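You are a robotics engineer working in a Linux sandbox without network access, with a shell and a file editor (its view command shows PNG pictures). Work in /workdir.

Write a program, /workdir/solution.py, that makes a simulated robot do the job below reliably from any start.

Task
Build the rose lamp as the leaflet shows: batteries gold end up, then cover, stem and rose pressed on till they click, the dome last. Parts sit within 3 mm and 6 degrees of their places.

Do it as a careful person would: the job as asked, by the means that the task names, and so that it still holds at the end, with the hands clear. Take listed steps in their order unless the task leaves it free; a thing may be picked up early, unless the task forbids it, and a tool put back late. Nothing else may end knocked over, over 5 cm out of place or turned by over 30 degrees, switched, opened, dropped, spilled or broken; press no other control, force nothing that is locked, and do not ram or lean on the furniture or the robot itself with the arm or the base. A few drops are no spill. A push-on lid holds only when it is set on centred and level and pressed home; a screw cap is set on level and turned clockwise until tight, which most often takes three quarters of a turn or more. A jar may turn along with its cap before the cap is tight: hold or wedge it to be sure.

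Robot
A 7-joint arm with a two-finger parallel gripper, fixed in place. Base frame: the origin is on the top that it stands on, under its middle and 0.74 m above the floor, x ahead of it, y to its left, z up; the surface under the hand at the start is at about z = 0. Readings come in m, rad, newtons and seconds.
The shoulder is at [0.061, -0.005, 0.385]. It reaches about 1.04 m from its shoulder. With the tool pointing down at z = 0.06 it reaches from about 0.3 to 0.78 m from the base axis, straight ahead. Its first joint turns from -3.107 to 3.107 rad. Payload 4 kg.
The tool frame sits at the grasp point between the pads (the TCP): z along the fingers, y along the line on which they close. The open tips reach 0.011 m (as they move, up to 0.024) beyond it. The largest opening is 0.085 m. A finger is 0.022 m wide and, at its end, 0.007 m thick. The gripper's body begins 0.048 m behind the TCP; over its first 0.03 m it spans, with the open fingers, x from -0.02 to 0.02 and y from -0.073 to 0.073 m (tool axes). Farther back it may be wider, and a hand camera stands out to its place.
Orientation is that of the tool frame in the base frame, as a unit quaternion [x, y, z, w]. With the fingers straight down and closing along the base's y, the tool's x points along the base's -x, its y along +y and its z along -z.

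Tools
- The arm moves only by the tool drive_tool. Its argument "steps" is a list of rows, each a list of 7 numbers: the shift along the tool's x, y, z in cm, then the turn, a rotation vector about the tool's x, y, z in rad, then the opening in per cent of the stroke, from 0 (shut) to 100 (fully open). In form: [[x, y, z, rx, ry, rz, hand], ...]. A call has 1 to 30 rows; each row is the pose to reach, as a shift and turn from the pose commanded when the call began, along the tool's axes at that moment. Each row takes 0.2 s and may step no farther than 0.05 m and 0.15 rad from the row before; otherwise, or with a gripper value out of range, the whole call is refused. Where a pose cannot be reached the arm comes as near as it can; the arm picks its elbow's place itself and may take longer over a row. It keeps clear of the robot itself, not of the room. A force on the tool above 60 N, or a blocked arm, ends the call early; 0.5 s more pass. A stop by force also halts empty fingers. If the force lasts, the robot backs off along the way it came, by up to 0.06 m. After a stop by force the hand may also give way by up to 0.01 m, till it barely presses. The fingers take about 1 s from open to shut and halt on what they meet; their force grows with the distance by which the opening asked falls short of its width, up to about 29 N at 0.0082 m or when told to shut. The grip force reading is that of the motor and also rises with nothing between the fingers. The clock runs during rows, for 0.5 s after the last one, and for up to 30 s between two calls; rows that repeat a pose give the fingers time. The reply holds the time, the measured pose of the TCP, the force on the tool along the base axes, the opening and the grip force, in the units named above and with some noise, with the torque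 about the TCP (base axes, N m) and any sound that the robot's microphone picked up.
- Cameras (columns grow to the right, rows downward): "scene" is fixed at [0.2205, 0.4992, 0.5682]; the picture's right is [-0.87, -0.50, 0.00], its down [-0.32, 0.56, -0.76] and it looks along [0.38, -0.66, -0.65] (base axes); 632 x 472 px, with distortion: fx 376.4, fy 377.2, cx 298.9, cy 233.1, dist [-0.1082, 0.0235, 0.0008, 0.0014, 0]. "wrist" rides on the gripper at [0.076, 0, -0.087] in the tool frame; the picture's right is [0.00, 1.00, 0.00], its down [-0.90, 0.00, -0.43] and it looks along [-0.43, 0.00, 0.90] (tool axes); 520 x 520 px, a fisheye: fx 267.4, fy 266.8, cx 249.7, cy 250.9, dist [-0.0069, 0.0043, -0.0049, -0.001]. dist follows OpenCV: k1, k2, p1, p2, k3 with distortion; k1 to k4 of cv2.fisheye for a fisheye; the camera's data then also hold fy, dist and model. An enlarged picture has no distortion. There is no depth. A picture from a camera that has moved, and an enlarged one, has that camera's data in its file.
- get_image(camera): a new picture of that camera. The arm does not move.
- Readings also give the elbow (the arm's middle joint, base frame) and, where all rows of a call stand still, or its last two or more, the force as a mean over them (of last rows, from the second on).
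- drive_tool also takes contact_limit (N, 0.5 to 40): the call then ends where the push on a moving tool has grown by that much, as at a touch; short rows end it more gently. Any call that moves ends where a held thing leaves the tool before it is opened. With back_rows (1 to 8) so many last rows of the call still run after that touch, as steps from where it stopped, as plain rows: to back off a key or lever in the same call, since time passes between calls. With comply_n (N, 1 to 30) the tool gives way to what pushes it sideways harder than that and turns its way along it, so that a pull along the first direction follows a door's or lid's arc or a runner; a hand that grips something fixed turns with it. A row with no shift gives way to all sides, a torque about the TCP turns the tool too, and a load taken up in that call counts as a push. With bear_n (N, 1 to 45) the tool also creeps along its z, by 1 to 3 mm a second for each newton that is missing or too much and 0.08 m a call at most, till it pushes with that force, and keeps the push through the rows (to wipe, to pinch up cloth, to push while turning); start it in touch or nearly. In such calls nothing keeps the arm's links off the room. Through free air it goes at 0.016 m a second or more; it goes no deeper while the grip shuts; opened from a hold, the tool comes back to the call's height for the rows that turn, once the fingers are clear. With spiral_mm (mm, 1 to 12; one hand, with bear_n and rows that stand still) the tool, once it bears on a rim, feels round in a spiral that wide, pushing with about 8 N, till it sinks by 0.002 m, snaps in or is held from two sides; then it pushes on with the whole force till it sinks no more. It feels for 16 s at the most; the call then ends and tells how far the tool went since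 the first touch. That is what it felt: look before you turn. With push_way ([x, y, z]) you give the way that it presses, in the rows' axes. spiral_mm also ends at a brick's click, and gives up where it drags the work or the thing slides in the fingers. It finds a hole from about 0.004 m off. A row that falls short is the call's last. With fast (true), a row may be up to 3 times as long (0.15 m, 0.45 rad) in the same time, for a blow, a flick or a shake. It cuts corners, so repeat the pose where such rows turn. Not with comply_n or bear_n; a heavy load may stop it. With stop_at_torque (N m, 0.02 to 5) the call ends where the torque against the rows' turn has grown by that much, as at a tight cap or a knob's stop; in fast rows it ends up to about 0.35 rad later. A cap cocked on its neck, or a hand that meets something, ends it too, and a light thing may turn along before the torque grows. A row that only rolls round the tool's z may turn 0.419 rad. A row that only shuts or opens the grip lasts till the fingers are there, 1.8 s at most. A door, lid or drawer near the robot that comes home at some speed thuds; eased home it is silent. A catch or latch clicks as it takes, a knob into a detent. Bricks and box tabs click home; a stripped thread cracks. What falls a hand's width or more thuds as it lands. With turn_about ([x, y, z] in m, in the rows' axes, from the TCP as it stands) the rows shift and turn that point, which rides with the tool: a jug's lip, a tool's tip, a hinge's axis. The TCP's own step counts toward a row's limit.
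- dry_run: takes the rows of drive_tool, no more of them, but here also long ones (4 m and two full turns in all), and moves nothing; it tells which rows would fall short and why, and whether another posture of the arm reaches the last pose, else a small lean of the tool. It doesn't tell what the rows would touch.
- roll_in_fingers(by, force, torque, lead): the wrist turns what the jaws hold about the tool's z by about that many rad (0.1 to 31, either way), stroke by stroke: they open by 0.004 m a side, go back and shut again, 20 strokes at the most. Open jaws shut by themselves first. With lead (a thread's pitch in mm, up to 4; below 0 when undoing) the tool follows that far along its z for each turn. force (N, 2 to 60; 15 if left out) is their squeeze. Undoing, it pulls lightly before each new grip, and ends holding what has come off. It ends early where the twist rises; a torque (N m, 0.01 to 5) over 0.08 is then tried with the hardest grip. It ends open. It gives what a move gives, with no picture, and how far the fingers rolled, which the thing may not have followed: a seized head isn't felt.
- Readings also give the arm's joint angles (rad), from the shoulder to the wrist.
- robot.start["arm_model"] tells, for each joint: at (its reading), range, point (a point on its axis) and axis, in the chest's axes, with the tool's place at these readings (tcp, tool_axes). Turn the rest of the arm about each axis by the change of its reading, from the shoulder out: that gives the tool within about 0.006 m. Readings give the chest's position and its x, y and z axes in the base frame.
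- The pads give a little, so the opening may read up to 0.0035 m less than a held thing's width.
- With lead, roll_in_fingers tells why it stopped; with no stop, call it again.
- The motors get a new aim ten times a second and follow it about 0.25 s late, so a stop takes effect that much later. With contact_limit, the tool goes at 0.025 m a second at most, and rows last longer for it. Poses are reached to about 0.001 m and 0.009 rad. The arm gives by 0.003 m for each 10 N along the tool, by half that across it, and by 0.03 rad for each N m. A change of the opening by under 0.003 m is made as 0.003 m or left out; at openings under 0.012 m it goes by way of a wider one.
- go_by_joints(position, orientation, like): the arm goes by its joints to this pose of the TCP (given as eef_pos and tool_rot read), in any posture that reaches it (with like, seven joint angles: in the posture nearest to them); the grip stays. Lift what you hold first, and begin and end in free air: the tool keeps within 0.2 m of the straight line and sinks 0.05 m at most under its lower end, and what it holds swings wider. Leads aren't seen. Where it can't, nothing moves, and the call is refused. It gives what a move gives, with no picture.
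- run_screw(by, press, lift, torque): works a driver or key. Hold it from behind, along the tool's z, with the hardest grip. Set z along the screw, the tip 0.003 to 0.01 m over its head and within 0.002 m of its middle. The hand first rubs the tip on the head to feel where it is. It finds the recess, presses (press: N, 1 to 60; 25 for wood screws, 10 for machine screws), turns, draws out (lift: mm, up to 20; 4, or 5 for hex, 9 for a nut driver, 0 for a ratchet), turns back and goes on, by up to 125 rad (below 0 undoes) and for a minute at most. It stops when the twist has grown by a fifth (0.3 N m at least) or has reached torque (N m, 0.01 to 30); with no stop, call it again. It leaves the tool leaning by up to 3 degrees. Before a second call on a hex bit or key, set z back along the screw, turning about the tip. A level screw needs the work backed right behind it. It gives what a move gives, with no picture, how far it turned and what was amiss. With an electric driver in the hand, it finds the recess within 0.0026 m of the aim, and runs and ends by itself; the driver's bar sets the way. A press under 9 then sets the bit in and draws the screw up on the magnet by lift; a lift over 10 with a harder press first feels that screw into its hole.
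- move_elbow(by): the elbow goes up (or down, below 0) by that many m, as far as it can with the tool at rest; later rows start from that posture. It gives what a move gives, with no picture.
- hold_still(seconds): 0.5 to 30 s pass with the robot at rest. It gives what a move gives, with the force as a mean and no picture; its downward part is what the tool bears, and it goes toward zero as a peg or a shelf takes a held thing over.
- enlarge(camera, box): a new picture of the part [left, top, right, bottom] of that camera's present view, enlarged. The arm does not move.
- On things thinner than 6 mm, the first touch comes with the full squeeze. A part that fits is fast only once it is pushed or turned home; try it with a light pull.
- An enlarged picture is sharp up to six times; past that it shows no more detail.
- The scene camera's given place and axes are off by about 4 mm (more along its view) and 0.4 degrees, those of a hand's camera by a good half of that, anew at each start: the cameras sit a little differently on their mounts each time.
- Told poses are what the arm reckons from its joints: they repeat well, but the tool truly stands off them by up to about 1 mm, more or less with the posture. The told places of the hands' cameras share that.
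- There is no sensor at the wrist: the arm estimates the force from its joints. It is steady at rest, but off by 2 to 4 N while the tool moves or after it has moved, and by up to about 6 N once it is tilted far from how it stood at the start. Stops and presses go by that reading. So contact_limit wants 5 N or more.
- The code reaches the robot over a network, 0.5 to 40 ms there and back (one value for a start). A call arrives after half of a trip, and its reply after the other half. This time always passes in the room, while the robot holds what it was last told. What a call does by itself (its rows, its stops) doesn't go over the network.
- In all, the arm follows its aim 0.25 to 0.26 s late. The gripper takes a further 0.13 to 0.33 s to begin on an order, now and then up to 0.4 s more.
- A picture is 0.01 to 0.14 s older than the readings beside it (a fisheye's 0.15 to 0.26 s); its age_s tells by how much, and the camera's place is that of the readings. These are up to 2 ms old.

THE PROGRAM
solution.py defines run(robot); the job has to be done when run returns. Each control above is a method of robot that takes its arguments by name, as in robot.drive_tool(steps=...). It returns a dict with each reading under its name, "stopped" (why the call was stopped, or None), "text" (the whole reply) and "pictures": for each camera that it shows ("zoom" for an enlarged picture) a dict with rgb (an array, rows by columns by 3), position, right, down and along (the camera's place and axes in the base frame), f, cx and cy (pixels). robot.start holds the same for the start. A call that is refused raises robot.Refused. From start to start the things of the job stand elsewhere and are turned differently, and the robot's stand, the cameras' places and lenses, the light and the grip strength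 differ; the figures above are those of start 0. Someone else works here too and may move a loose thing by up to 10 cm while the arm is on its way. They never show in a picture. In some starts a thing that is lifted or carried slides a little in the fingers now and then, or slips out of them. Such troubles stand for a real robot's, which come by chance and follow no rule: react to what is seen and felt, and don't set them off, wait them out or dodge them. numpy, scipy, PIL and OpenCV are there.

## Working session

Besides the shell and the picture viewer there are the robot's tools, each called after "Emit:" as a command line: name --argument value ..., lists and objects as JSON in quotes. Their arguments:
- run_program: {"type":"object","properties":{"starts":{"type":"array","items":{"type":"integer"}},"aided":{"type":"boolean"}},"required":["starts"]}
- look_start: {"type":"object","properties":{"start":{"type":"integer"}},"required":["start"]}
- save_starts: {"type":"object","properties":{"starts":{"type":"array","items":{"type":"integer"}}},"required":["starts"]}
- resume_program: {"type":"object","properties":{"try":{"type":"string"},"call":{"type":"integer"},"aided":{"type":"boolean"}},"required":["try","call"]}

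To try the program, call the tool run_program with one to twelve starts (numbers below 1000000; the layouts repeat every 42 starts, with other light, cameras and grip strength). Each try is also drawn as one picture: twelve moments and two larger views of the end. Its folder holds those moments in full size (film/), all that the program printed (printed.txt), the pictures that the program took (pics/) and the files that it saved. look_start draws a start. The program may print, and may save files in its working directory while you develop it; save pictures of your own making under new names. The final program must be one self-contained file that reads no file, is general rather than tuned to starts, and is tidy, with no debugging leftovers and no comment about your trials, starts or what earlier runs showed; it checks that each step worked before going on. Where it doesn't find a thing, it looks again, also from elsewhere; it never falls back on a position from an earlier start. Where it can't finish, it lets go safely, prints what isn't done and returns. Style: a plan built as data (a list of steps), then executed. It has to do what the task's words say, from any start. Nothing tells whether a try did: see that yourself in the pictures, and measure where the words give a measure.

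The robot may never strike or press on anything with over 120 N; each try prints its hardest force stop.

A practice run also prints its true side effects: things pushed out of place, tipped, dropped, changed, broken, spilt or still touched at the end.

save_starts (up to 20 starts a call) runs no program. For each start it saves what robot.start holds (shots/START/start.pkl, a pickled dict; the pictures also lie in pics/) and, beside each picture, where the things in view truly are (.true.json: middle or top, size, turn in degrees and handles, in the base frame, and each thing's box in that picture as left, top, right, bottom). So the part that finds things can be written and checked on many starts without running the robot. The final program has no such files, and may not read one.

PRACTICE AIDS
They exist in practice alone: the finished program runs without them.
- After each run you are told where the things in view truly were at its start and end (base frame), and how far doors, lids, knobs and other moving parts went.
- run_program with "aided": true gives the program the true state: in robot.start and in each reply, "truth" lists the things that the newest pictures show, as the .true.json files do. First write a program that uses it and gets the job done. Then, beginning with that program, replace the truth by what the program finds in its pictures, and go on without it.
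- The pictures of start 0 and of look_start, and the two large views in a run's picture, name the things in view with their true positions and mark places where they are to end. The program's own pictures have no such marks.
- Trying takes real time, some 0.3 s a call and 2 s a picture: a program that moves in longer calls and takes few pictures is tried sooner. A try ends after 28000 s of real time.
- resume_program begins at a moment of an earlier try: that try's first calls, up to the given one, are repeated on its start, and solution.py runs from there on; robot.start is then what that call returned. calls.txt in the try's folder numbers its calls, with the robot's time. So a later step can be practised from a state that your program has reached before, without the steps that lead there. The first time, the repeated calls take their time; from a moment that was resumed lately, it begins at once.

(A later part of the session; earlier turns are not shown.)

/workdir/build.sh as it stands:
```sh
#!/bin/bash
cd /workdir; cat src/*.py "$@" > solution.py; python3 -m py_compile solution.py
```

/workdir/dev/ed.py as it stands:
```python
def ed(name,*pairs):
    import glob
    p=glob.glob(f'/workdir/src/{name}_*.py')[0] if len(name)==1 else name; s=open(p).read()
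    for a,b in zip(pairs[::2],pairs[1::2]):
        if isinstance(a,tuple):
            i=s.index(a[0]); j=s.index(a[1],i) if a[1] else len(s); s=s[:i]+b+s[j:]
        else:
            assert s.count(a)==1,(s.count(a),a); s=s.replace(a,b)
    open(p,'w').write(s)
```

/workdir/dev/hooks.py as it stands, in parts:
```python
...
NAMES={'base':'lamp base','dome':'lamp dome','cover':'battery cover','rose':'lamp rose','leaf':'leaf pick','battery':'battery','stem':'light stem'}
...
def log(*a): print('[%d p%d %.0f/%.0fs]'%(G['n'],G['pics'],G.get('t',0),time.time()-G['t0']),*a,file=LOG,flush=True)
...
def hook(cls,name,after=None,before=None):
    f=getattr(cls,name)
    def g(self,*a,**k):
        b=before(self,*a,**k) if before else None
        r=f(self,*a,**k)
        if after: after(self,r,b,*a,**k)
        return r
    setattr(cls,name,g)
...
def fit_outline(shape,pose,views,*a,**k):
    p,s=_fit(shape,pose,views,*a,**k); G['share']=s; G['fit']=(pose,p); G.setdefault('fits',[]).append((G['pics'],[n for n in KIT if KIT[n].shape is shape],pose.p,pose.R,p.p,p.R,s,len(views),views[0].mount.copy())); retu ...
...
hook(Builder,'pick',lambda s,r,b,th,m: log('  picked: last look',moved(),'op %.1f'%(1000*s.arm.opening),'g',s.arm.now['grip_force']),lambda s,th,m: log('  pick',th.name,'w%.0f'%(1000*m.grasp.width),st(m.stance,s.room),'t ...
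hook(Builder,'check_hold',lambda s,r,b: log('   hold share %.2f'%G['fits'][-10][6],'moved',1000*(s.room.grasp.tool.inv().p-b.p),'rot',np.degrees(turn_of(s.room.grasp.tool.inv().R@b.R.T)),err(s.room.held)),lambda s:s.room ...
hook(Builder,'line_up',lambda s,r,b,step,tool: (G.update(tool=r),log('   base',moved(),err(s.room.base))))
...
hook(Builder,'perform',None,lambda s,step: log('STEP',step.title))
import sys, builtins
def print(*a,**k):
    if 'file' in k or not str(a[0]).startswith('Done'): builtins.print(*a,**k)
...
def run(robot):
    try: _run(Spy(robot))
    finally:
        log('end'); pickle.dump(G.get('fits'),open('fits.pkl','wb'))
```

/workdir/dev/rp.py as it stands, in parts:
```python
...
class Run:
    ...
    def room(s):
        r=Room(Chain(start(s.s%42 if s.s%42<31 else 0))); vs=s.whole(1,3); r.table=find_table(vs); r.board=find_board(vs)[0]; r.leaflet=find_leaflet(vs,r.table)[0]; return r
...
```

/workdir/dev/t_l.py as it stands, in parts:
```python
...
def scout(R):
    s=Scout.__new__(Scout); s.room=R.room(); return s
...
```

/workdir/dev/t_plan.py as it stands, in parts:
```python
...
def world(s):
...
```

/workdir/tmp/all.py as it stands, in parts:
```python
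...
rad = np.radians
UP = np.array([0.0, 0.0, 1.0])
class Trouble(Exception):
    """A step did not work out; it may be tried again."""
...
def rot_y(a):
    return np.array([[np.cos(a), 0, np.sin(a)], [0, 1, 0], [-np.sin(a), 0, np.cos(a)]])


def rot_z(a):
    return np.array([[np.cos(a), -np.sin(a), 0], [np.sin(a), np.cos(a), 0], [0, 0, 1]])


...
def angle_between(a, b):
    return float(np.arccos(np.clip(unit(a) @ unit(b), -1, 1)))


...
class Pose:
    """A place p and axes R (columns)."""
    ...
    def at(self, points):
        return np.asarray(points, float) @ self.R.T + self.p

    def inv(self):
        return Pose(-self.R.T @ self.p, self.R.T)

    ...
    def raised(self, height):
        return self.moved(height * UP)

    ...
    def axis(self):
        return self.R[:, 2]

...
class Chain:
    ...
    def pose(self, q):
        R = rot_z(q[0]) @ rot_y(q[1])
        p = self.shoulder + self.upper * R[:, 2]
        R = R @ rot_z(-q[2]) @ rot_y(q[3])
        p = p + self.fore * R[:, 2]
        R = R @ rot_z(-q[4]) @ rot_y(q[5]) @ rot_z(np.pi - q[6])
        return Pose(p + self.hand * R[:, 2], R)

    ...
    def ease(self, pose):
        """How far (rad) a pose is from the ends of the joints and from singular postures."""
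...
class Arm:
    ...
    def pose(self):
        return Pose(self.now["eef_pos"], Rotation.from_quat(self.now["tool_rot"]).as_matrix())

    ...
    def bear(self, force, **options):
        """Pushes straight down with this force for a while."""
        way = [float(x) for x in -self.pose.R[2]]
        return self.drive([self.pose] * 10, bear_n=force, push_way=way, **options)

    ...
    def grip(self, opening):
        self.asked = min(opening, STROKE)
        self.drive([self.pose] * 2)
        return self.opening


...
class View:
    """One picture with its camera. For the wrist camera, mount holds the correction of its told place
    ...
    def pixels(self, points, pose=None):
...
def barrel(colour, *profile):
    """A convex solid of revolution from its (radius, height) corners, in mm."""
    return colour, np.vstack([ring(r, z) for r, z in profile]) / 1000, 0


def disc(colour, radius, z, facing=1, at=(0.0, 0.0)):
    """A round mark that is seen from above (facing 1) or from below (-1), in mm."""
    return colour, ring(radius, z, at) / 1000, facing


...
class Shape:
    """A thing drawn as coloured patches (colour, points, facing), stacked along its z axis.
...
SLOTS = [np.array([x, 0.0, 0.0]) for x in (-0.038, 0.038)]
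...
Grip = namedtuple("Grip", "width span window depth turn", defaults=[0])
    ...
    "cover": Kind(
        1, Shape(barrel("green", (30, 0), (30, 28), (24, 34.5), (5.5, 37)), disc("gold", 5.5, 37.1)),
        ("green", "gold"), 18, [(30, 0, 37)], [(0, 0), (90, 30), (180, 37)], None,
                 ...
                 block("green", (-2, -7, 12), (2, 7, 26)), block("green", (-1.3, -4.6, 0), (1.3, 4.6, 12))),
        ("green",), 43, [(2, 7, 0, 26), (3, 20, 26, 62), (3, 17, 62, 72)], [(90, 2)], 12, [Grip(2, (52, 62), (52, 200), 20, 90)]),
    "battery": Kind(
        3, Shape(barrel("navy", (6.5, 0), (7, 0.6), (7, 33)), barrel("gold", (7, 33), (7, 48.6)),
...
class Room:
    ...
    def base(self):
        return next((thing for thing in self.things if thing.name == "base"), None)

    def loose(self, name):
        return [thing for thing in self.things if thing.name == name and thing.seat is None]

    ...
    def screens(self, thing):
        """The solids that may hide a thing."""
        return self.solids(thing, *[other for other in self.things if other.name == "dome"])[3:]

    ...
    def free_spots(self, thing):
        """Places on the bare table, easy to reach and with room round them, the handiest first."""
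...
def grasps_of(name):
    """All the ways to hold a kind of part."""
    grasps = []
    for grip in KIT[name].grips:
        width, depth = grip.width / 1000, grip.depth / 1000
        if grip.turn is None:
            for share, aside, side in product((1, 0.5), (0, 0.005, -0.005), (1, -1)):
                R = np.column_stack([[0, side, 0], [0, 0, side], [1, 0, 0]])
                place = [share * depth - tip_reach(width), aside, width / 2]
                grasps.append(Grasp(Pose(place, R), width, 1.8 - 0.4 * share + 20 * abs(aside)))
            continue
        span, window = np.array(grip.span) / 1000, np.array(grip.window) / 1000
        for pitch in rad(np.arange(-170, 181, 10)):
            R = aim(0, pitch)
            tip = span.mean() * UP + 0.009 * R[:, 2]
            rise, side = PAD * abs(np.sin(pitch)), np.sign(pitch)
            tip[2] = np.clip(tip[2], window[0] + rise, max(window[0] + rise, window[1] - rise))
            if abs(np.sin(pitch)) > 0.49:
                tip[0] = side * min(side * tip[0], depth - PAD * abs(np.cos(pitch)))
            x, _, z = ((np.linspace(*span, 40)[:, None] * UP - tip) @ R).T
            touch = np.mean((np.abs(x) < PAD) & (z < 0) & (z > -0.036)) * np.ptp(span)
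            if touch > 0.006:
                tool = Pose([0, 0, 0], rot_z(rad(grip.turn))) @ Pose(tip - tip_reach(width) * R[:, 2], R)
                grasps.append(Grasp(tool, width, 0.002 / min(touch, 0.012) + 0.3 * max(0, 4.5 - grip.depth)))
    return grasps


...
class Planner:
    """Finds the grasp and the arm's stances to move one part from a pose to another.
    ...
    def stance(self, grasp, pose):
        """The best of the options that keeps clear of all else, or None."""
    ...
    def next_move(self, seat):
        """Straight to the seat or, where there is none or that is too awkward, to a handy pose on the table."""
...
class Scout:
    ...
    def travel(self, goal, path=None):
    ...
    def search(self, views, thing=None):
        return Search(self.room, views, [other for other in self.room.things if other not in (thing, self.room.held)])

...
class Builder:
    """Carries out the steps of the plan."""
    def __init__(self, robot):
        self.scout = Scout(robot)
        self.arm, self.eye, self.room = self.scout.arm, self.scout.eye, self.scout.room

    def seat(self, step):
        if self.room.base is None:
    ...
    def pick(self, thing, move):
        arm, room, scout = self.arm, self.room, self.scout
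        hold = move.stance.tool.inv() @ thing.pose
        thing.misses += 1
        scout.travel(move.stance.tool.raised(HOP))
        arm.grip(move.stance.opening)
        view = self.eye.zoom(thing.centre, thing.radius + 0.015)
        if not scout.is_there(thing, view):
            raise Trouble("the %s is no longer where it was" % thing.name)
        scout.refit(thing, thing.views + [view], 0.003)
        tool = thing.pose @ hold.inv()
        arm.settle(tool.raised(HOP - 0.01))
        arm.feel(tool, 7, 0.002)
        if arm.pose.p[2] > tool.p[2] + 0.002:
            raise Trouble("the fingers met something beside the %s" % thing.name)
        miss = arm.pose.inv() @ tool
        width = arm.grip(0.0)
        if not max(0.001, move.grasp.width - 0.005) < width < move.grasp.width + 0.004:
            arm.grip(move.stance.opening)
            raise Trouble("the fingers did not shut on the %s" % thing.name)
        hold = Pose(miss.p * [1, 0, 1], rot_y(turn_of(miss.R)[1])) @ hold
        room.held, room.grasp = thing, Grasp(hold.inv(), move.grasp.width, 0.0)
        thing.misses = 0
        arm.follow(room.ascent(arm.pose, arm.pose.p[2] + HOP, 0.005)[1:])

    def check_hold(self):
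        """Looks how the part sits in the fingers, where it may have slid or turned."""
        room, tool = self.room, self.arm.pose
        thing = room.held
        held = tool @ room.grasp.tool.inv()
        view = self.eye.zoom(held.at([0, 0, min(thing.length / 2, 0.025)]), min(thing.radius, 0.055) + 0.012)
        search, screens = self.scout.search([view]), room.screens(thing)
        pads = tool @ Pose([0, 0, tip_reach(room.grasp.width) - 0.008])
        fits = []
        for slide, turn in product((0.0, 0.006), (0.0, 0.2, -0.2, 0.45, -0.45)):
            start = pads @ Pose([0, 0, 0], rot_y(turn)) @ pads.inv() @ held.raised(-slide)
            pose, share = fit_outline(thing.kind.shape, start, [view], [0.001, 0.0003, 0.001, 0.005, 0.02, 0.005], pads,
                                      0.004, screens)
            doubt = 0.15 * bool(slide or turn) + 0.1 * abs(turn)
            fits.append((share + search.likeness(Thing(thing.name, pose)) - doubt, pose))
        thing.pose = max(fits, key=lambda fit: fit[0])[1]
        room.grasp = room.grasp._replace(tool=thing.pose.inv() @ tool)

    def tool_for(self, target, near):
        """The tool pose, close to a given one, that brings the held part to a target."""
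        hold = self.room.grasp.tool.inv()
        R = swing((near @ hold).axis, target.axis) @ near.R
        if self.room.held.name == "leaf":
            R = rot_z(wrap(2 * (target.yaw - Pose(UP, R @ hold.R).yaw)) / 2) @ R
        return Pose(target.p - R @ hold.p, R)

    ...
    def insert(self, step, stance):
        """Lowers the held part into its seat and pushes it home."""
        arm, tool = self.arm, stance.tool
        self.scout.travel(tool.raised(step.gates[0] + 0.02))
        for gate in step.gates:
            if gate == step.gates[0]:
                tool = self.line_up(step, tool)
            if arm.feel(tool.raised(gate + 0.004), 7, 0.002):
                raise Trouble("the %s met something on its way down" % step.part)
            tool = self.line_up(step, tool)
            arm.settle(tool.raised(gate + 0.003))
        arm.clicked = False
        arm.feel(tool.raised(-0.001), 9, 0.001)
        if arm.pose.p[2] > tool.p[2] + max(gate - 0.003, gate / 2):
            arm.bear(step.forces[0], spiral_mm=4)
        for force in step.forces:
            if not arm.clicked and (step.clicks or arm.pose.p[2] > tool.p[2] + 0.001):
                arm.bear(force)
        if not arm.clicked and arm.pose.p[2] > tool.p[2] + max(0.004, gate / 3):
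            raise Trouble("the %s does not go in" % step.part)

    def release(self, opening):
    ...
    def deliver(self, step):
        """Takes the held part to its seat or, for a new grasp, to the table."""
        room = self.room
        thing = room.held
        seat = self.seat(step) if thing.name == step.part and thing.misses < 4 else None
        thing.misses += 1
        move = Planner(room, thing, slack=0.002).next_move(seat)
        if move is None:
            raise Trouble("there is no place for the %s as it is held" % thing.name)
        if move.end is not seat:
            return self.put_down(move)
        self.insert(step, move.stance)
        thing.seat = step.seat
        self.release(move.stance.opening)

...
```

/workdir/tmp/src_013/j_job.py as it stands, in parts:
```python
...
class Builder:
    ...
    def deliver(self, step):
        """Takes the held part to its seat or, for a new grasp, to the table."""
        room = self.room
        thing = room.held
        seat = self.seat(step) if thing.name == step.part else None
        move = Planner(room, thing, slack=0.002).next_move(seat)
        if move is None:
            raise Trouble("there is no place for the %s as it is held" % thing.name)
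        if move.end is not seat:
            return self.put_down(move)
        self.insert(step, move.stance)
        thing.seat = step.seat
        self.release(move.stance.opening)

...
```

View /workdir/tmp/a.png

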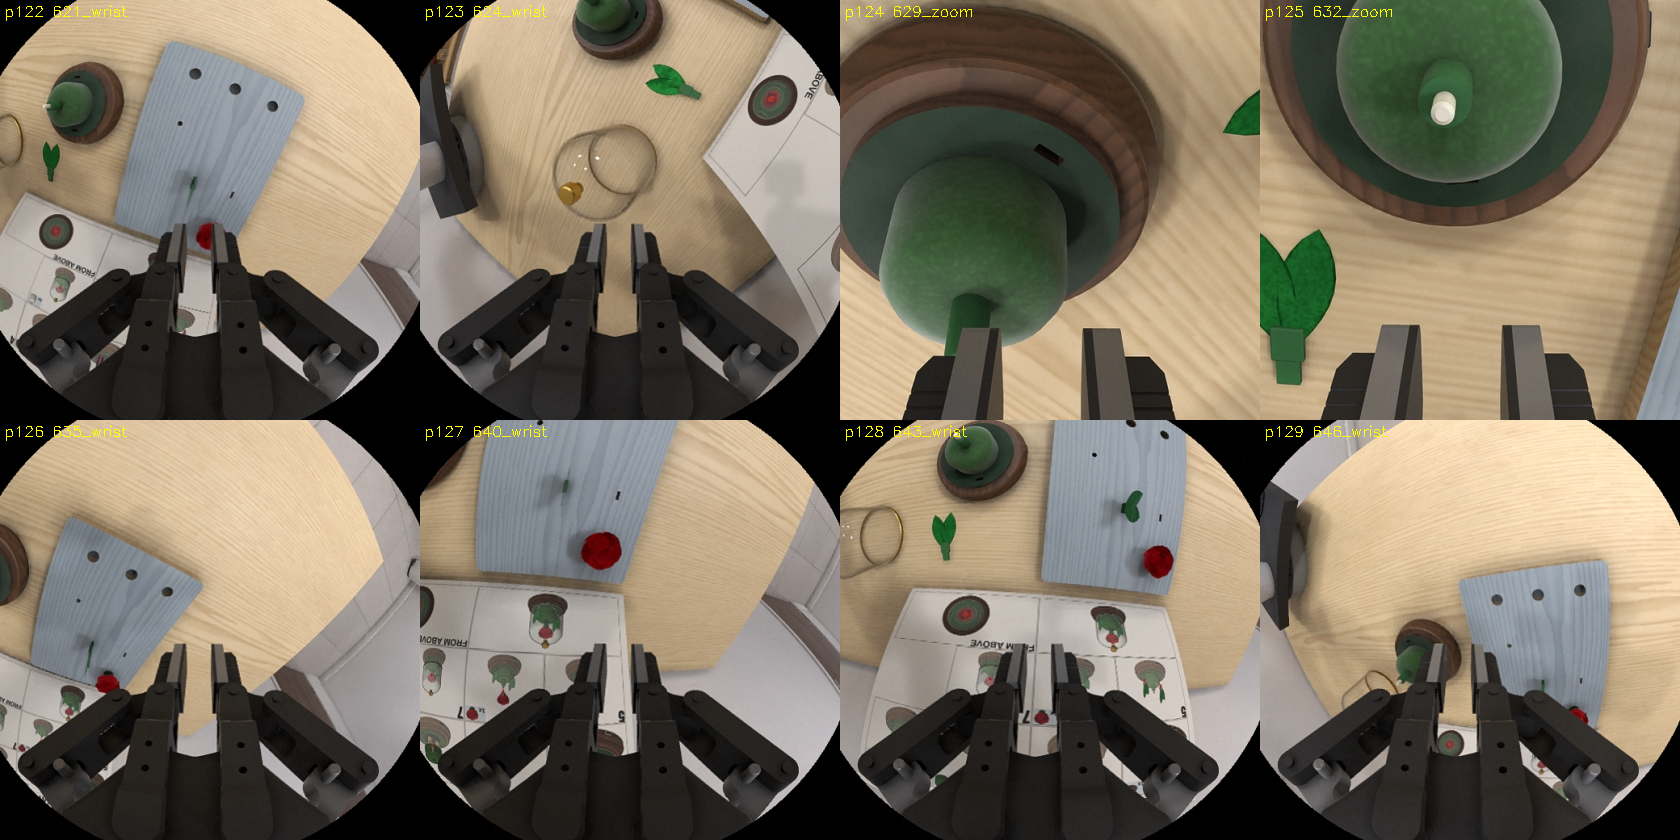

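```bash
cd /workdir && grep -n -B6 -A8 "TROUBLE" runs/013_start3/log.txt | cut -c1-180 | head -30; python3 - <<'E'
import sys; sys.path.insert(0,'dev')
from ed import ed
ed('e','''Shape(barrel("green", (30, 0), (30, 28), (24, 34.5), (5.5, 37)), disc("gold", 5.5, 37.1)),''',
'''Shape(barrel("green", (29.3, 0), (29.3, 26.8), (27.7, 30.6), (24.8, 34), (14, 36.3)), disc("gold", 5.4, 36.4)),''',
'''[(90, 2)], 12, [Grip(2, (52, 62), (52, 200), 20, 90)]),''','''[(90, 2)], 12,
        [Grip(2, (52, 62), (52, 200), 20, 90), Grip(40, (44, 56), (25, 200), 1.7)]),''')
ed('h','if touch > 0.006:','if touch > min(0.006, 1.5 * depth):')
ed('j',('        fits = []\n        for slide','    def tool_for'),'''        starts = [pads @ Pose([0, 0, 0], rot_y(turn)) @ pads.inv() @ held.raised(-slide)
                  for slide, turn in product((0.0, 0.006), (0.0, 0.2, -0.2, 0.45, -0.45))]
        leeway = [0.001, 0.0003, 0.001, 0.005, 0.02, 0.005]
        fits = [fit_outline(thing.kind.shape, start, [view], leeway, pads, 0.004, room.screens(thing))
                for start in [tool @ self.first_hold] + starts]
        thing.pose = max(fits, key=lambda fit: fit[1] + 0.25 * (fit is fits[0]))[0]
        room.grasp = room.grasp._replace(tool=thing.pose.inv() @ tool)

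''','''        search, screens = self.scout.search([view]), room.screens(thing)
''','',
'''        thing.misses = 0
        arm.follow''','''        self.first_hold, thing.misses = hold, 0
        arm.follow''',
'''self.scout.eye, self.scout.room
''','''self.scout.eye, self.scout.room
        self.first_hold = None  # the held part's pose in the tool's axes, as it was picked up
''',
('        if arm.pose.p[2] > tool.p[2] + max(gate','        if not arm.clicked and arm'),'''        for force in step.forces:
            if not arm.clicked and arm.pose.p[2] > tool.p[2] + max(gate - 0.0035, gate / 3):
                arm.bear(step.forces[0], spiral_mm=4)
            if not arm.clicked and (step.clicks or arm.pose.p[2] > tool.p[2] + 0.001):
                arm.bear(force)
''',
'''        seat = self.seat(step) if thing.name == step.part and thing.misses < 4 else None
        thing.misses += 1
        move = Planner(room, thing, slack=0.002).next_move(seat)
''','''        seat = self.seat(step) if thing.name == step.part else None
        planner = Planner(room, thing, slack=0.002)
        thing.misses += 1
        move = thing.misses > 4 and planner.next_move(None) or planner.next_move(seat)
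''')
s=open('dev/hooks.py').read()
s=s.replace("G['fits'][-10][6]","G['fits'][-11][6],'best %.2f'%max(f[6] for f in G['fits'][-11:])")
s=s.replace("import sys, builtins",'''def true_of(th):
    c=[t for t in G['truth'] if t['name']==NAMES[th.name]]
    return min(c,key=lambda t:np.linalg.norm(th.centre-t['centre'])) if c else None
def side(s,r,b):
    th=s.room.held; t=true_of(th); T=s.arm.pose
    if t:
        d=1000*(np.array(t['centre'])-(T@s.first_hold).at([0,0,th.length/2]))@T.R; a=np.degrees(angle_between((T@s.first_hold).axis,UP))-t['tilt']
        if np.linalg.norm(d)>2.2 or abs(a)>2.5: log('   DRIFT',th.name,d,'%.0f'%a)
    if SIDE and th.misses<3:
        v=View(s.arm.robot.start['pictures']['scene']); k=G['pics']; c=v.pixels(th.pose.p); h=50
        c=np.clip(c,h,v.size-1-h); s.arm.robot.enlarge(camera='scene',box=[int(x) for x in (*(c-h),*(c+h))])
        G.setdefault('side',[]).append(dict(k=k,name=th.name,tool=(T.p,T.R),hold=(s.first_hold.p,s.first_hold.R),truth=t,mount=s.eye.mount.copy(),op=s.arm.opening,w=s.room.grasp.width,things=[(x.name,x.pose.p,x.pose.R) for x in s.room.things if x is not th]))
SIDE=True
hook(Builder,'check_hold',side)
import sys, builtins''').replace("log('end');","log('end'); pickle.dump(G.get('side'),open('side.pkl','wb'));")
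open('dev/hooks.py','w').write(s)
E
./build.sh dev/hooks.py; cd dev; cat > t_lf.py <<'E'
from t_plan import *
r=world(2); seat=r.base.pose@Pose(SLOTS[0]+UP*0.022)
for n,p in (('cover',0.034),('stem',0.06)):
    t=r.loose(n)[0]; t.seat=Pose(p*UP); t.pose=r.base.pose@t.seat
th=r.loose('leaf')[0]; print(len(grasps_of('leaf')))
def d(s): return 'c%.1f lean %.0f ease %.2f op %.0f'%(s.cost,np.degrees(angle_between(s.tool.axis,-UP)),r.chain.ease(s.tool),1000*s.opening)
for yaw in range(0,360,45):
  for k in (0,1):
    seat=r.base.pose@Pose(SLOTS[k]+UP*0.022)
    th.pose=Pose([0.55,0.35,0.002],rot_z(rad(yaw))@rot_y(np.pi/2)); t0=time.time()
    pl=Planner(r,th); m=pl.next_move(seat)
    print(yaw,k,m and ('%.1f'%m.cost,m.end is seat,d(m.stance),d(pl.stance(m.grasp,m.end))),'%.1fs'%(time.time()-t0))
E
python3 t_lf.py
```

```text
5-[51 p13 86/84s]   found 7 ['base[463 156  20]', 'dome[342 -42  72]', 'cover[688 162  36]', 'rose[628 208  38]', 'leaf[712 286  42]', 'leaf[670 243  42]', 'battery[723 371  25]', 
6-[51 p13 86/84s] STEP stand battery 1 in its well, gold end up
7-[65 p17 104/98s]   board 4 share 0.81 moved [-2.5 -0.9 -0. ] rot [-0.  -0.   0.1]
8-[73 p19 116/108s]   measure battery True floor 0.0 share 0.51 err[-0.6  1.2  0.3] tilt 0/0 yaw 0/-138.0 
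9-[73 p19 116/109s]   pick battery w14 c0.1 lean 10 roll -0 ease 0.81 op 30 to [474.4 142.4   6. ]
10-[84 p20 136/117s]       drive_tool {} p [480.7 441.3 103.4] F [-0.5, 0.9, 0.2] op 0.0  the held thing left the tool 
11:[84 p20 136/117s] TROUBLE the arm was stopped: stopped in row 9: the held thing left the tool; the commanded pose is now the measured one
12-[95 p23 149/127s]   board 3 share 0.76 moved [ 0.  -0.5 -0. ] rot [ 0.  -0.  -0.1]
13-[102 p25 163/135s]   measure battery True floor 0.0 share 0.45 err[-0.5  1.1  0.3] tilt 0/0 yaw -0/169.0 
14-[116 p29 179/149s]   found 7 ['battery[483 439  25]'] missing []
15-[124 p31 192/159s]   measure battery True floor 0.0 share 0.55 err[-0.2  0.7  0.2] tilt 0/0 yaw -0/-138.0 
16-[124 p31 192/159s]   pick battery w14 c0.1 lean 10 roll 0 ease 0.83 op 30 to [474.4 142.4   6. ]
17-[135 p32 211/169s]   picked: last look share 0.52 moved [-0.1  0.1  0. ] rot [-0.  0. -0.] op 13.9 g 36.8
18-[135 p32 211/169s]   insert c0.1 lean 10 roll 0 ease 0.56 op 30
19-[138 p33 214/173s]    hold share 0.40 moved [ 0.9 -0.8  0.2] rot [ 0.2  0.3 -0. ] err[0.4 1.4 1.2] tilt 1/0 yaw 40/-97.0
72
0 0 None 0.3s
0 1 None 0.2s
45 0 None 0.1s
45 1 None 0.1s
90 0 ('1.1', False, 'c0.0 lean 0 ease 0.72 op 56', 'c0.1 lean 0 ease 0.59 op 56') 1.1s
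90 1 ('3.3', True, 'c0.3 lean 20 ease 0.27 op 56', 'c1.6 lean 70 ease 0.36 op 56') 1.1s
135 0 None 0.5s
135 1 None 0.4s
180 0 ('3.3', True, 'c1.2 lean 50 ease 0.14 op 56', 'c0.6 lean 40 ease 0.27 op 56') 0.9s
180 1 ('3.1', True, 'c0.5 lean 30 ease 0.26 op 56', 'c1.3 lean 60 ease 0.27 op 56') 1.0s
225 0 None 0.2s
225 1 None 0.2s
270 0 None 0.4s
270 1 None 0.4s
315 0 None 0.4s
315 1 None 0.4s
```

```bash
cd /workdir/dev; sed -i 's/^th=r.loose/r.things=[t for t in r.things if t.name!="battery"]\nth=r.loose/' t_lf.py; python3 t_lf.py
```

```text
72
0 0 None 0.3s
0 1 None 0.2s
45 0 None 0.1s
45 1 None 0.1s
90 0 ('1.1', False, 'c0.0 lean 0 ease 0.72 op 56', 'c0.1 lean 0 ease 0.65 op 56') 1.2s
90 1 ('3.3', True, 'c0.3 lean 20 ease 0.27 op 56', 'c1.6 lean 70 ease 0.36 op 56') 0.9s
135 0 ('2.8', True, 'c1.2 lean 60 ease 0.60 op 56', 'c0.3 lean 30 ease 0.75 op 56') 0.7s
135 1 ('2.9', True, 'c0.3 lean 30 ease 0.80 op 56', 'c1.3 lean 60 ease 0.27 op 56') 0.9s
180 0 ('3.3', True, 'c1.2 lean 50 ease 0.14 op 56', 'c0.6 lean 40 ease 0.27 op 56') 0.8s
180 1 ('3.1', True, 'c0.5 lean 30 ease 0.26 op 56', 'c1.3 lean 60 ease 0.27 op 56') 0.9s
225 0 None 0.1s
225 1 None 0.1s
270 0 None 0.5s
270 1 None 0.5s
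315 0 None 0.5s
315 1 None 0.5s
```

```bash
cd /workdir/dev; sed -i 's/0.55,0.35,/0.42,0.42,/' t_lf.py; python3 t_lf.py; cd ..; cat > dev/drop.py <<'E'

# ---- test: drop things on purpose
DROPS={'leaf':2,'cover':1,'battery':1}
_deliver=Builder.deliver
def deliver(s,step):
    th=s.room.held
    if DROPS.get(th.name,0)>0 and abs(th.pose.axis[2])>0.9 and th.name not in G.setdefault('dropped',{}).get(id(step),[]):
        G['dropped'][id(step)]=[th.name]; DROPS[th.name]-=1
        spot=s.room.free_spots(th)[0]; T=s.arm.pose
        goal=Pose(spot+(T.p[2]+0.02)*UP,T.R@rot_y(0.5 if th.name!='cover' else -1.0)); s.scout.travel(goal); s.arm.grip(0.08); s.arm.grip(0.0); log('DROPPED',th.name); raise Trouble('dropped')
    return _deliver(s,step)
Builder.deliver=deliver
SIDE=False
E
./build.sh dev/hooks.py dev/drop.py
```

```text
72
0 0 ('1.1', False, 'c0.1 lean 0 ease 0.57 op 56', 'c0.1 lean 0 ease 0.65 op 56') 1.2s
0 1 ('3.2', True, 'c0.5 lean 30 ease 0.22 op 56', 'c1.3 lean 60 ease 0.27 op 56') 1.0s
45 0 ('1.1', False, 'c0.1 lean 0 ease 0.62 op 56', 'c0.1 lean 0 ease 0.66 op 56') 1.0s
45 1 ('3.3', True, 'c0.1 lean 10 ease 0.66 op 56', 'c2.0 lean 80 ease 0.33 op 56') 0.9s
90 0 ('1.1', False, 'c0.1 lean 0 ease 0.59 op 56', 'c0.1 lean 0 ease 0.66 op 56') 1.1s
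90 1 ('3.2', True, 'c0.2 lean 20 ease 0.49 op 56', 'c1.6 lean 70 ease 0.33 op 56') 1.0s
135 0 ('2.8', True, 'c0.8 lean 50 ease 0.56 op 56', 'c0.6 lean 40 ease 0.49 op 56') 1.1s
135 1 ('2.9', True, 'c0.3 lean 30 ease 0.68 op 56', 'c1.3 lean 60 ease 0.27 op 56') 1.1s
180 0 ('2.9', True, 'c0.8 lean 50 ease 0.48 op 56', 'c0.6 lean 40 ease 0.27 op 56') 1.1s
180 1 ('3.0', True, 'c0.4 lean 30 ease 0.35 op 56', 'c1.3 lean 60 ease 0.27 op 56') 1.1s
225 0 ('1.2', False, 'c0.1 lean 0 ease 0.34 op 56', 'c0.1 lean 0 ease 0.59 op 56') 1.1s
225 1 ('1.2', False, 'c0.1 lean 0 ease 0.34 op 56', 'c0.1 lean 0 ease 0.38 op 56') 1.2s
270 0 ('3.0', True, 'c0.9 lean 50 ease 0.27 op 56', 'c0.6 lean 40 ease 0.27 op 56') 1.0s
270 1 ('3.0', True, 'c0.4 lean 30 ease 0.31 op 56', 'c1.3 lean 60 ease 0.27 op 56') 1.0s
315 0 ('2.8', True, 'c0.8 lean 50 ease 0.55 op 56', 'c0.6 lean 40 ease 0.49 op 56') 1.0s
315 1 ('2.9', True, 'c0.3 lean 30 ease 0.77 op 56', 'c1.3 lean 60 ease 0.27 op 56') 1.1s
```

Emit:
run_program --starts '[4,5]' --aided true

```text
start 4: the program ran to its end; ended at 3045 s after 2225 calls; force stops 0; side effects: none; picture: runs/015_start4/film.png
truly, at the start (base frame, m): lamp base middle [0.348, -0.142, 0.02], turned -5.0 degrees; battery middle [0.593, -0.013, 0.025], turned 165.0 degrees; battery middle [0.644, -0.039, 0.025], turned -40.0 degrees; battery middle [0.707, -0.136, 0.025], turned -10.0 degrees; leaf pick middle [0.605, -0.3, 0.042], turned -180.0 degrees; leaf pick middle [0.545, -0.3, 0.042], turned 180.0 degrees; lamp dome middle [0.182, -0.286, 0.072], turned -164.0 degrees; battery cover middle [0.5, -0.37, 0.037], turned 180.0 degrees; light stem middle [0.675, -0.237, 0.006], turned 94.0 degrees; lamp rose middle [0.589, -0.375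, 0.038], turned 135.0 degrees; lamp parts board middle [0.545, -0.27, 0.009], turned -180.0 degrees; rose lamp leaflet middle [0.45, -0.533, 0.133], turned -179.0 degrees
truly, at the end (base frame, m): lamp base middle [0.348, -0.142, 0.02], turned -5.0 degrees; leaf pick middle [0.31, -0.139, 0.058], turned -5.0 degrees; leaf pick middle [0.041, -0.516, 0.016], turned 179.0 degrees; lamp dome middle [0.182, -0.286, 0.072], turned -164.0 degrees; battery cover middle [0.348, -0.142, 0.053], turned -145.0 degrees; light stem middle [0.348, -0.143, 0.082], turned -92.0 degrees; lamp rose middle [0.589, -0.375, 0.038], turned 135.0 degrees; rose lamp leaflet middle [0.45, -0.533, 0.133], turned -179.0 degrees
stand battery 1 in its well, gold end up: dropped
press the cover on: no clear way leads there
push leaf 1 into its slot: dropped
push leaf 2 into its slot: the leaf is no longer where it was
push leaf 2 into its slot: a part is no longer where it was
push leaf 2 into its slot: no leaf is to be found
push leaf 2 into its slot: no leaf is to be found
push leaf 2 into its slot: no leaf is to be found
push leaf 2 into its slot: no leaf is to be found
push leaf 2 into its slot: no leaf is to be found
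push leaf 2 into its slot: no leaf is to be found
push leaf 2 into its slot: no leaf is to be found
push leaf 2 into its slot: no leaf is to be found
push leaf 2 into its slot: no leaf is to be found
push leaf 2 into its slot: no leaf is to be found
push leaf 2 into its slot: a part is no longer where it was
push leaf 2 into its slot: a part is no longer where it was
push leaf 2 into its slot: a part is no longer where it was
push leaf 2 into its slot: a part is no longer where it was
push leaf 2 into its slot: a part is no longer where it was
push leaf 2 into its slot: a part is no longer where it was
push leaf 2 into its slot: a part is no longer where it was
push leaf 2 into its slot: a part is no longer where it was
Stopped: it failed too often. Not done: push leaf 2 into its slot; press the rose on; set the dome over it all.

start 5: the program ran to its end; ended at 894 s after 594 calls; force stops 0; side effects: none; picture: runs/015_start5/film.png
truly, at the start (base frame, m): lamp base middle [0.342, -0.125, 0.02], turned 48.0 degrees; battery middle [0.776, -0.102, 0.025], turned -161.0 degrees; battery middle [0.704, -0.084, 0.025], turned 58.0 degrees; battery middle [0.628, -0.117, 0.025], turned -89.0 degrees; leaf pick middle [0.705, -0.3, 0.042], turned 180.0 degrees; leaf pick middle [0.645, -0.3, 0.042], turned 180.0 degrees; lamp dome middle [0.31, -0.339, 0.072], turned 177.0 degrees; battery cover middle [0.6, -0.37, 0.037], turned 180.0 degrees; light stem middle [0.6, -0.23, 0.029], turned 180.0 degrees; lamp rose middle [0.778, -0.323, 0.02], turned 17.0 degrees; rose lamp leaflet middle [0.535, -0.532, 0.133], turned 179.0 degrees
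truly, at the end (base frame, m): lamp base middle [0.247, -0.103, 0.02], turned 50.0 degrees; battery middle [0.244, -0.121, 0.031], turned 39.0 degrees; battery middle [0.234, -0.092, 0.031], turned -60.0 degrees; battery middle [0.129, -0.521, 0.007], turned 90.0 degrees; leaf pick middle [0.705, -0.3, 0.042], turned 180.0 degrees; leaf pick middle [0.645, -0.3, 0.042], turned 180.0 degrees; lamp dome middle [0.31, -0.339, 0.072], turned 177.0 degrees; battery cover middle [0.6, -0.37, 0.037], turned 180.0 degrees; light stem middle [0.6, -0.23, 0.029], turned 180.0 degrees; lamp rose middle [0.778, -0.323, 0.02], turned 17.0 degrees; rose lamp leaflet middle [0.535, -0.532, 0.133], turned 179.0 degrees
stand battery 1 in its well, gold end up: dropped
stand battery 2 in its well, gold end up: the battery does not sit right
stand battery 2 in its well, gold end up: the battery met something on its way down
stand battery 2 in its well, gold end up: the battery met something on its way down
stand battery 2 in its well, gold end up: the battery met something on its way down
stand battery 2 in its well, gold end up: the battery met something on its way down
stand battery 2 in its well, gold end up: the battery met something on its way down
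stand battery 2 in its well, gold end up: the battery met something on its way down
stand battery 2 in its well, gold end up: the battery met something on its way down
stand battery 2 in its well, gold end up: the battery met something on its way down
stand battery 2 in its well, gold end up: the battery met something on its way down
stand battery 2 in its well, gold end up: the battery met something on its way down
stand battery 2 in its well, gold end up: the battery met something on its way down
stand battery 2 in its well, gold end up: the battery met something on its way down
stand battery 2 in its well, gold end up: the battery met something on its way down
stand battery 2 in its well, gold end up: the battery met something on its way down
stand battery 2 in its well, gold end up: the battery met something on its way down
Stopped: it failed too often. Not done: stand battery 2 in its well, gold end up; stand battery 3 in its well, gold end up; press the cover on; press the stem on; push leaf 1 into its slot; push leaf 2 into its slot; press the rose on; set the dome over it all.
```

```bash
cd /workdir; cat > dev/lg.sh <<'E'
#!/bin/sh
# lg.sh run from to : compact log
sed -n "$2,$3p" runs/$1/log.txt | sed 's/ rot \[[^]]*\]//; s/drive_tool //; s/ floor 0.0//' | grep -v "   board\|^\[[0-9 p/s]*\]   board" | cut -c1-${4:-150}
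E
chmod +x dev/lg.sh; dev/lg.sh 015_start5 1 75
```

```text
[12 p3 18/13s] fixtures [ 646.6 -267.8   -0. ] 0.008865835192146935 [-106.6 -167.2    0. ]
[67 p15 103/86s]   measure base True share 0.85 err[-0.3 -0.1  0. ] tilt 0/0 yaw 50/50.0 [ 2.1  2.2  1.5  3.5 -6.   2. ]
[67 p15 103/86s]   found 7 ['base[ 247 -103   20]', 'dome[ 314 -338   72]', 'cover[ 601 -371   36]', 'rose[ 778 -324   20]', 'leaf[ 705 -298   42]', '
[67 p15 103/86s] STEP stand battery 1 in its well, gold end up
[87 p21 140/111s]   measure battery True share 0.48 err[-0.5  0.2  0.3] tilt 0/0 yaw -0/-89.0 
[87 p21 140/112s]   pick battery w14 c0.1 lean 20 roll 0 ease 0.87 op 30 to [233.4 -91.8   6. ]
[98 p22 161/119s]   picked: last look share 0.48 moved [-0. -0.  0.] op 14.0 g 31.0
[101 p22 167/122s] DROPPED battery
[101 p22 167/122s] TROUBLE dropped
[133 p30 205/155s]   found 8 ['battery[557   3   7]'] missing []
[141 p32 220/166s]   measure battery True share 0.43 err[0.6 1.4 0.3] tilt 0/0 yaw -0/-161.0 
[147 p34 229/172s]   measure battery True share 0.51 err[-0.6  0.4  0.2] tilt 0/0 yaw 0/58.0 
[147 p34 229/173s]   pick battery w14 c0.2 lean 20 roll -0 ease 0.78 op 30 to [233.4 -91.8   6. ]
[159 p35 250/181s]   picked: last look share 0.44 moved [ 0.1 -0.1  0. ] op 14.0 g 30.8
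[159 p35 250/181s]   insert c0.4 lean 20 roll -0 ease 0.20 op 30
[162 p36 256/187s]    hold share 0.57 best 0.57 moved [-1.2  1.2  0.1] err[-1.5  0.5 -0.1] tilt 1/2 yaw -118/-60.0
[164 p37 257/189s]    base share 0.85 moved [-0.8  0.2  0. ] err[-1.1  0.1  0. ] tilt 0/0 yaw 50/50.0
[167 p38 260/193s]    hold share 0.56 best 0.56 moved [-0.3  0.   0.4] err[-1.3  0.3 -0.3] tilt 1/1 yaw -119/-61.0
[169 p39 262/195s]    base share 0.85 moved [0.1 0.2 0. ] err[-1.   0.2  0. ] tilt 0/0 yaw 50/50.0
[175 p39 275/201s]   inserted False left [-0.2  0.2 -0.5] F [-1.7, 0.1, 0.7]
[185 p41 288/209s]   seated 0.7 -0.1 0.9 shares 0.48 0.12 err[-0.5  1.   0.1] tilt 1/0 yaw 50/-60.0
[185 p41 288/209s] STEP stand battery 2 in its well, gold end up
[212 p48 327/234s]   measure battery True share 0.44 err[0.2 1.2 0.2] tilt 0/0 yaw -0/-161.0 
[212 p48 327/234s]   pick battery w14 c0.2 lean 20 roll 0 ease 0.68 op 30 to [ 243.2 -120.2    6. ]
[223 p49 347/242s]   picked: last look share 0.43 moved [ 0.1 -0.1  0. ] op 14.0 g 30.8
[223 p49 347/242s]   insert c0.3 lean 20 roll -0 ease 0.28 op 30
[226 p50 353/246s]    hold share 0.47 best 0.47 moved [-2.7  0.9  0.6] err[-0.4  0.  -0.7] tilt 1/1 yaw -160/38.0
[226 p50 353/246s]    DRIFT battery [-2.2  0.5 -0.6] -1
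[228 p51 354/248s]    base share 0.78 moved [-0.3 -0.1  0. ] err[-0.9 -0.   0. ] tilt 0/0 yaw 49/50.0
[231 p52 357/253s]    hold share 0.56 best 0.57 moved [ 0.6  0.2 -0.4] err[-0.5  0.6 -0.5] tilt 0/1 yaw -160/39.0
[233 p53 359/255s]    base share 0.76 moved [ 0.1 -0.3  0. ] err[-0.8 -0.3  0. ] tilt 0/0 yaw 50/50.0
[239 p53 372/260s]   inserted False left [-0.1  0.1 -0.5] F [-0.9, 1.6, -0.2]
[249 p55 384/268s]   seated 0.9 16.0 0.3 shares 0.26 0.28 err[ 0.2 -0.1 16.3] tilt 0/0 yaw 49/38.0
[249 p55 384/268s] TROUBLE the battery does not sit right
[272 p61 418/293s]   measure cover True18 share 0.54 err[-0.   0.4 -0.5] tilt 0/0 yaw 0/180.0 
[288 p65 447/314s]   measure battery False4 share 0.11 err[ 14.  -10.7  16. ] tilt 90/0 yaw 161/-60.0 
[306 p69 471/331s]   found 8 ['battery[253 -97  47]'] missing []
[314 p71 486/340s]   measure battery True share 0.66 err[-1.1  0.9  0. ] tilt 90/90 yaw 133/-136.0 
[314 p71 486/341s]   pick battery w14 c0.5 lean 20 roll -0 ease 0.16 op 30 to [ 243.3 -120.4    6. ]
[327 p72 509/351s]   picked: last look share 0.70 moved [ 0. -0.  0.] op 14.0 g 30.9
[327 p72 509/351s]   insert c1.5 lean 70 roll -0 ease 0.62 op 30
[331 p73 519/358s]    hold share 0.84 best 0.84 moved [ 0.2  0.5 -0.2] err[-0.1 -0.1  1.3] tilt 0/1 yaw 80/-171.0
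[333 p74 520/360s]    base share 0.45 moved [0.5 3.  0. ] err[0.1 2.8 0. ] tilt 0/0 yaw 49/50.0
[334 p74 521/361s]       {'contact_limit': 7} p [ 239.8 -140.   113.3] F [-2.7, -2.7, 0.7] op 14.0  touch 
[334 p74 521/361s] TROUBLE the battery met something on its way down
[336 p74 524/363s]   insert c1.6 lean 70 roll 0 ease 0.61 op 30
[339 p75 526/366s]    hold share 0.70 best 0.82 moved [ 0.5  0.2 -0.7] err[-0.4 -0.4  1.2] tilt 0/2 yaw 78/-172.0
[341 p76 528/369s]    base share 0.46 moved [-0.2 -0.   0. ] err[-0.2  2.8  0. ] tilt 0/0 yaw 48/50.0
[342 p76 530/369s]       {'contact_limit': 7} p [ 240.3 -137.4  113. ] F [-2.0, -1.6, 1.1] op 14.0  touch 
[342 p76 530/369s] TROUBLE the battery met something on its way down
[344 p76 532/371s]   insert c1.8 lean 70 roll -0 ease 0.61 op 30
[347 p77 535/374s]    hold share 0.72 best 0.86 moved [-0.7 -0.4  1.1] err[-0.   0.9  1.4] tilt 0/3 yaw 78/-172.0
[347 p77 535/374s]    DRIFT battery [1.7 0.2 0.1] -3
[349 p78 536/377s]    base share 0.45 moved [0.2 0.2 0. ] err[0.1 3.  0. ] tilt 0/0 yaw 48/50.0
[350 p78 538/378s]       {'contact_limit': 7} p [ 240.3 -137.3  112.6] F [-1.4, 0.5, 0.7] op 14.0  touch 
[350 p78 538/378s] TROUBLE the battery met something on its way down
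[352 p78 541/379s]   insert c1.8 lean 70 roll 0 ease 0.62 op 30
[355 p79 543/383s]    hold share 0.75 best 0.84 moved [-0.   0.9 -0.7] err[-0.2  0.8  0.7] tilt 1/5 yaw 79/-168.0
[355 p79 543/383s]    DRIFT battery [ 1.1  0.7 -0.5] -5
[357 p80 545/385s]    base share 0.46 moved [-0.2 -0.2  0. ] err[-0.1  2.8  0. ] tilt 0/0 yaw 48/50.0
[358 p80 546/386s]       {'contact_limit': 7} p [ 240.  -138.3  112.8] F [-3.5, 1.7, -1.1] op 13.7  touch 
[358 p80 546/386s] TROUBLE the battery met something on its way down
[360 p80 549/388s]   put down c0.2 lean 19 roll -0 ease 0.64 op 30 [ 104.8 -520.     7. ] [1. 0. 0.]
[365 p81 558/394s]    hold share 0.77 best 0.91 moved [ 1.1 -0.7 -0. ] err[1.4 0.4 0.3] tilt 90/95 yaw 0/89.0
[365 p81 558/394s]    DRIFT battery [ 2.3 -0.   0.6] -6
[367 p81 564/397s]       {'contact_limit': 5} p [ 161.1 -520.7   29.9] F [-1.6, 0.2, 0.1] op 13.7  touch 
[389 p87 598/422s]   measure battery True share 0.69 err[ 0.2  0.1 -0. ] tilt 90/90 yaw -0/90.0 
[389 p87 598/422s]   pick battery w14 c0.2 lean 20 roll -0 ease 0.67 op 30 to [ 243.2 -117.3    6. ]
[402 p88 621/431s]   picked: last look share 0.64 moved [ 0.  0. -0.] op 14.0 g 30.3
```

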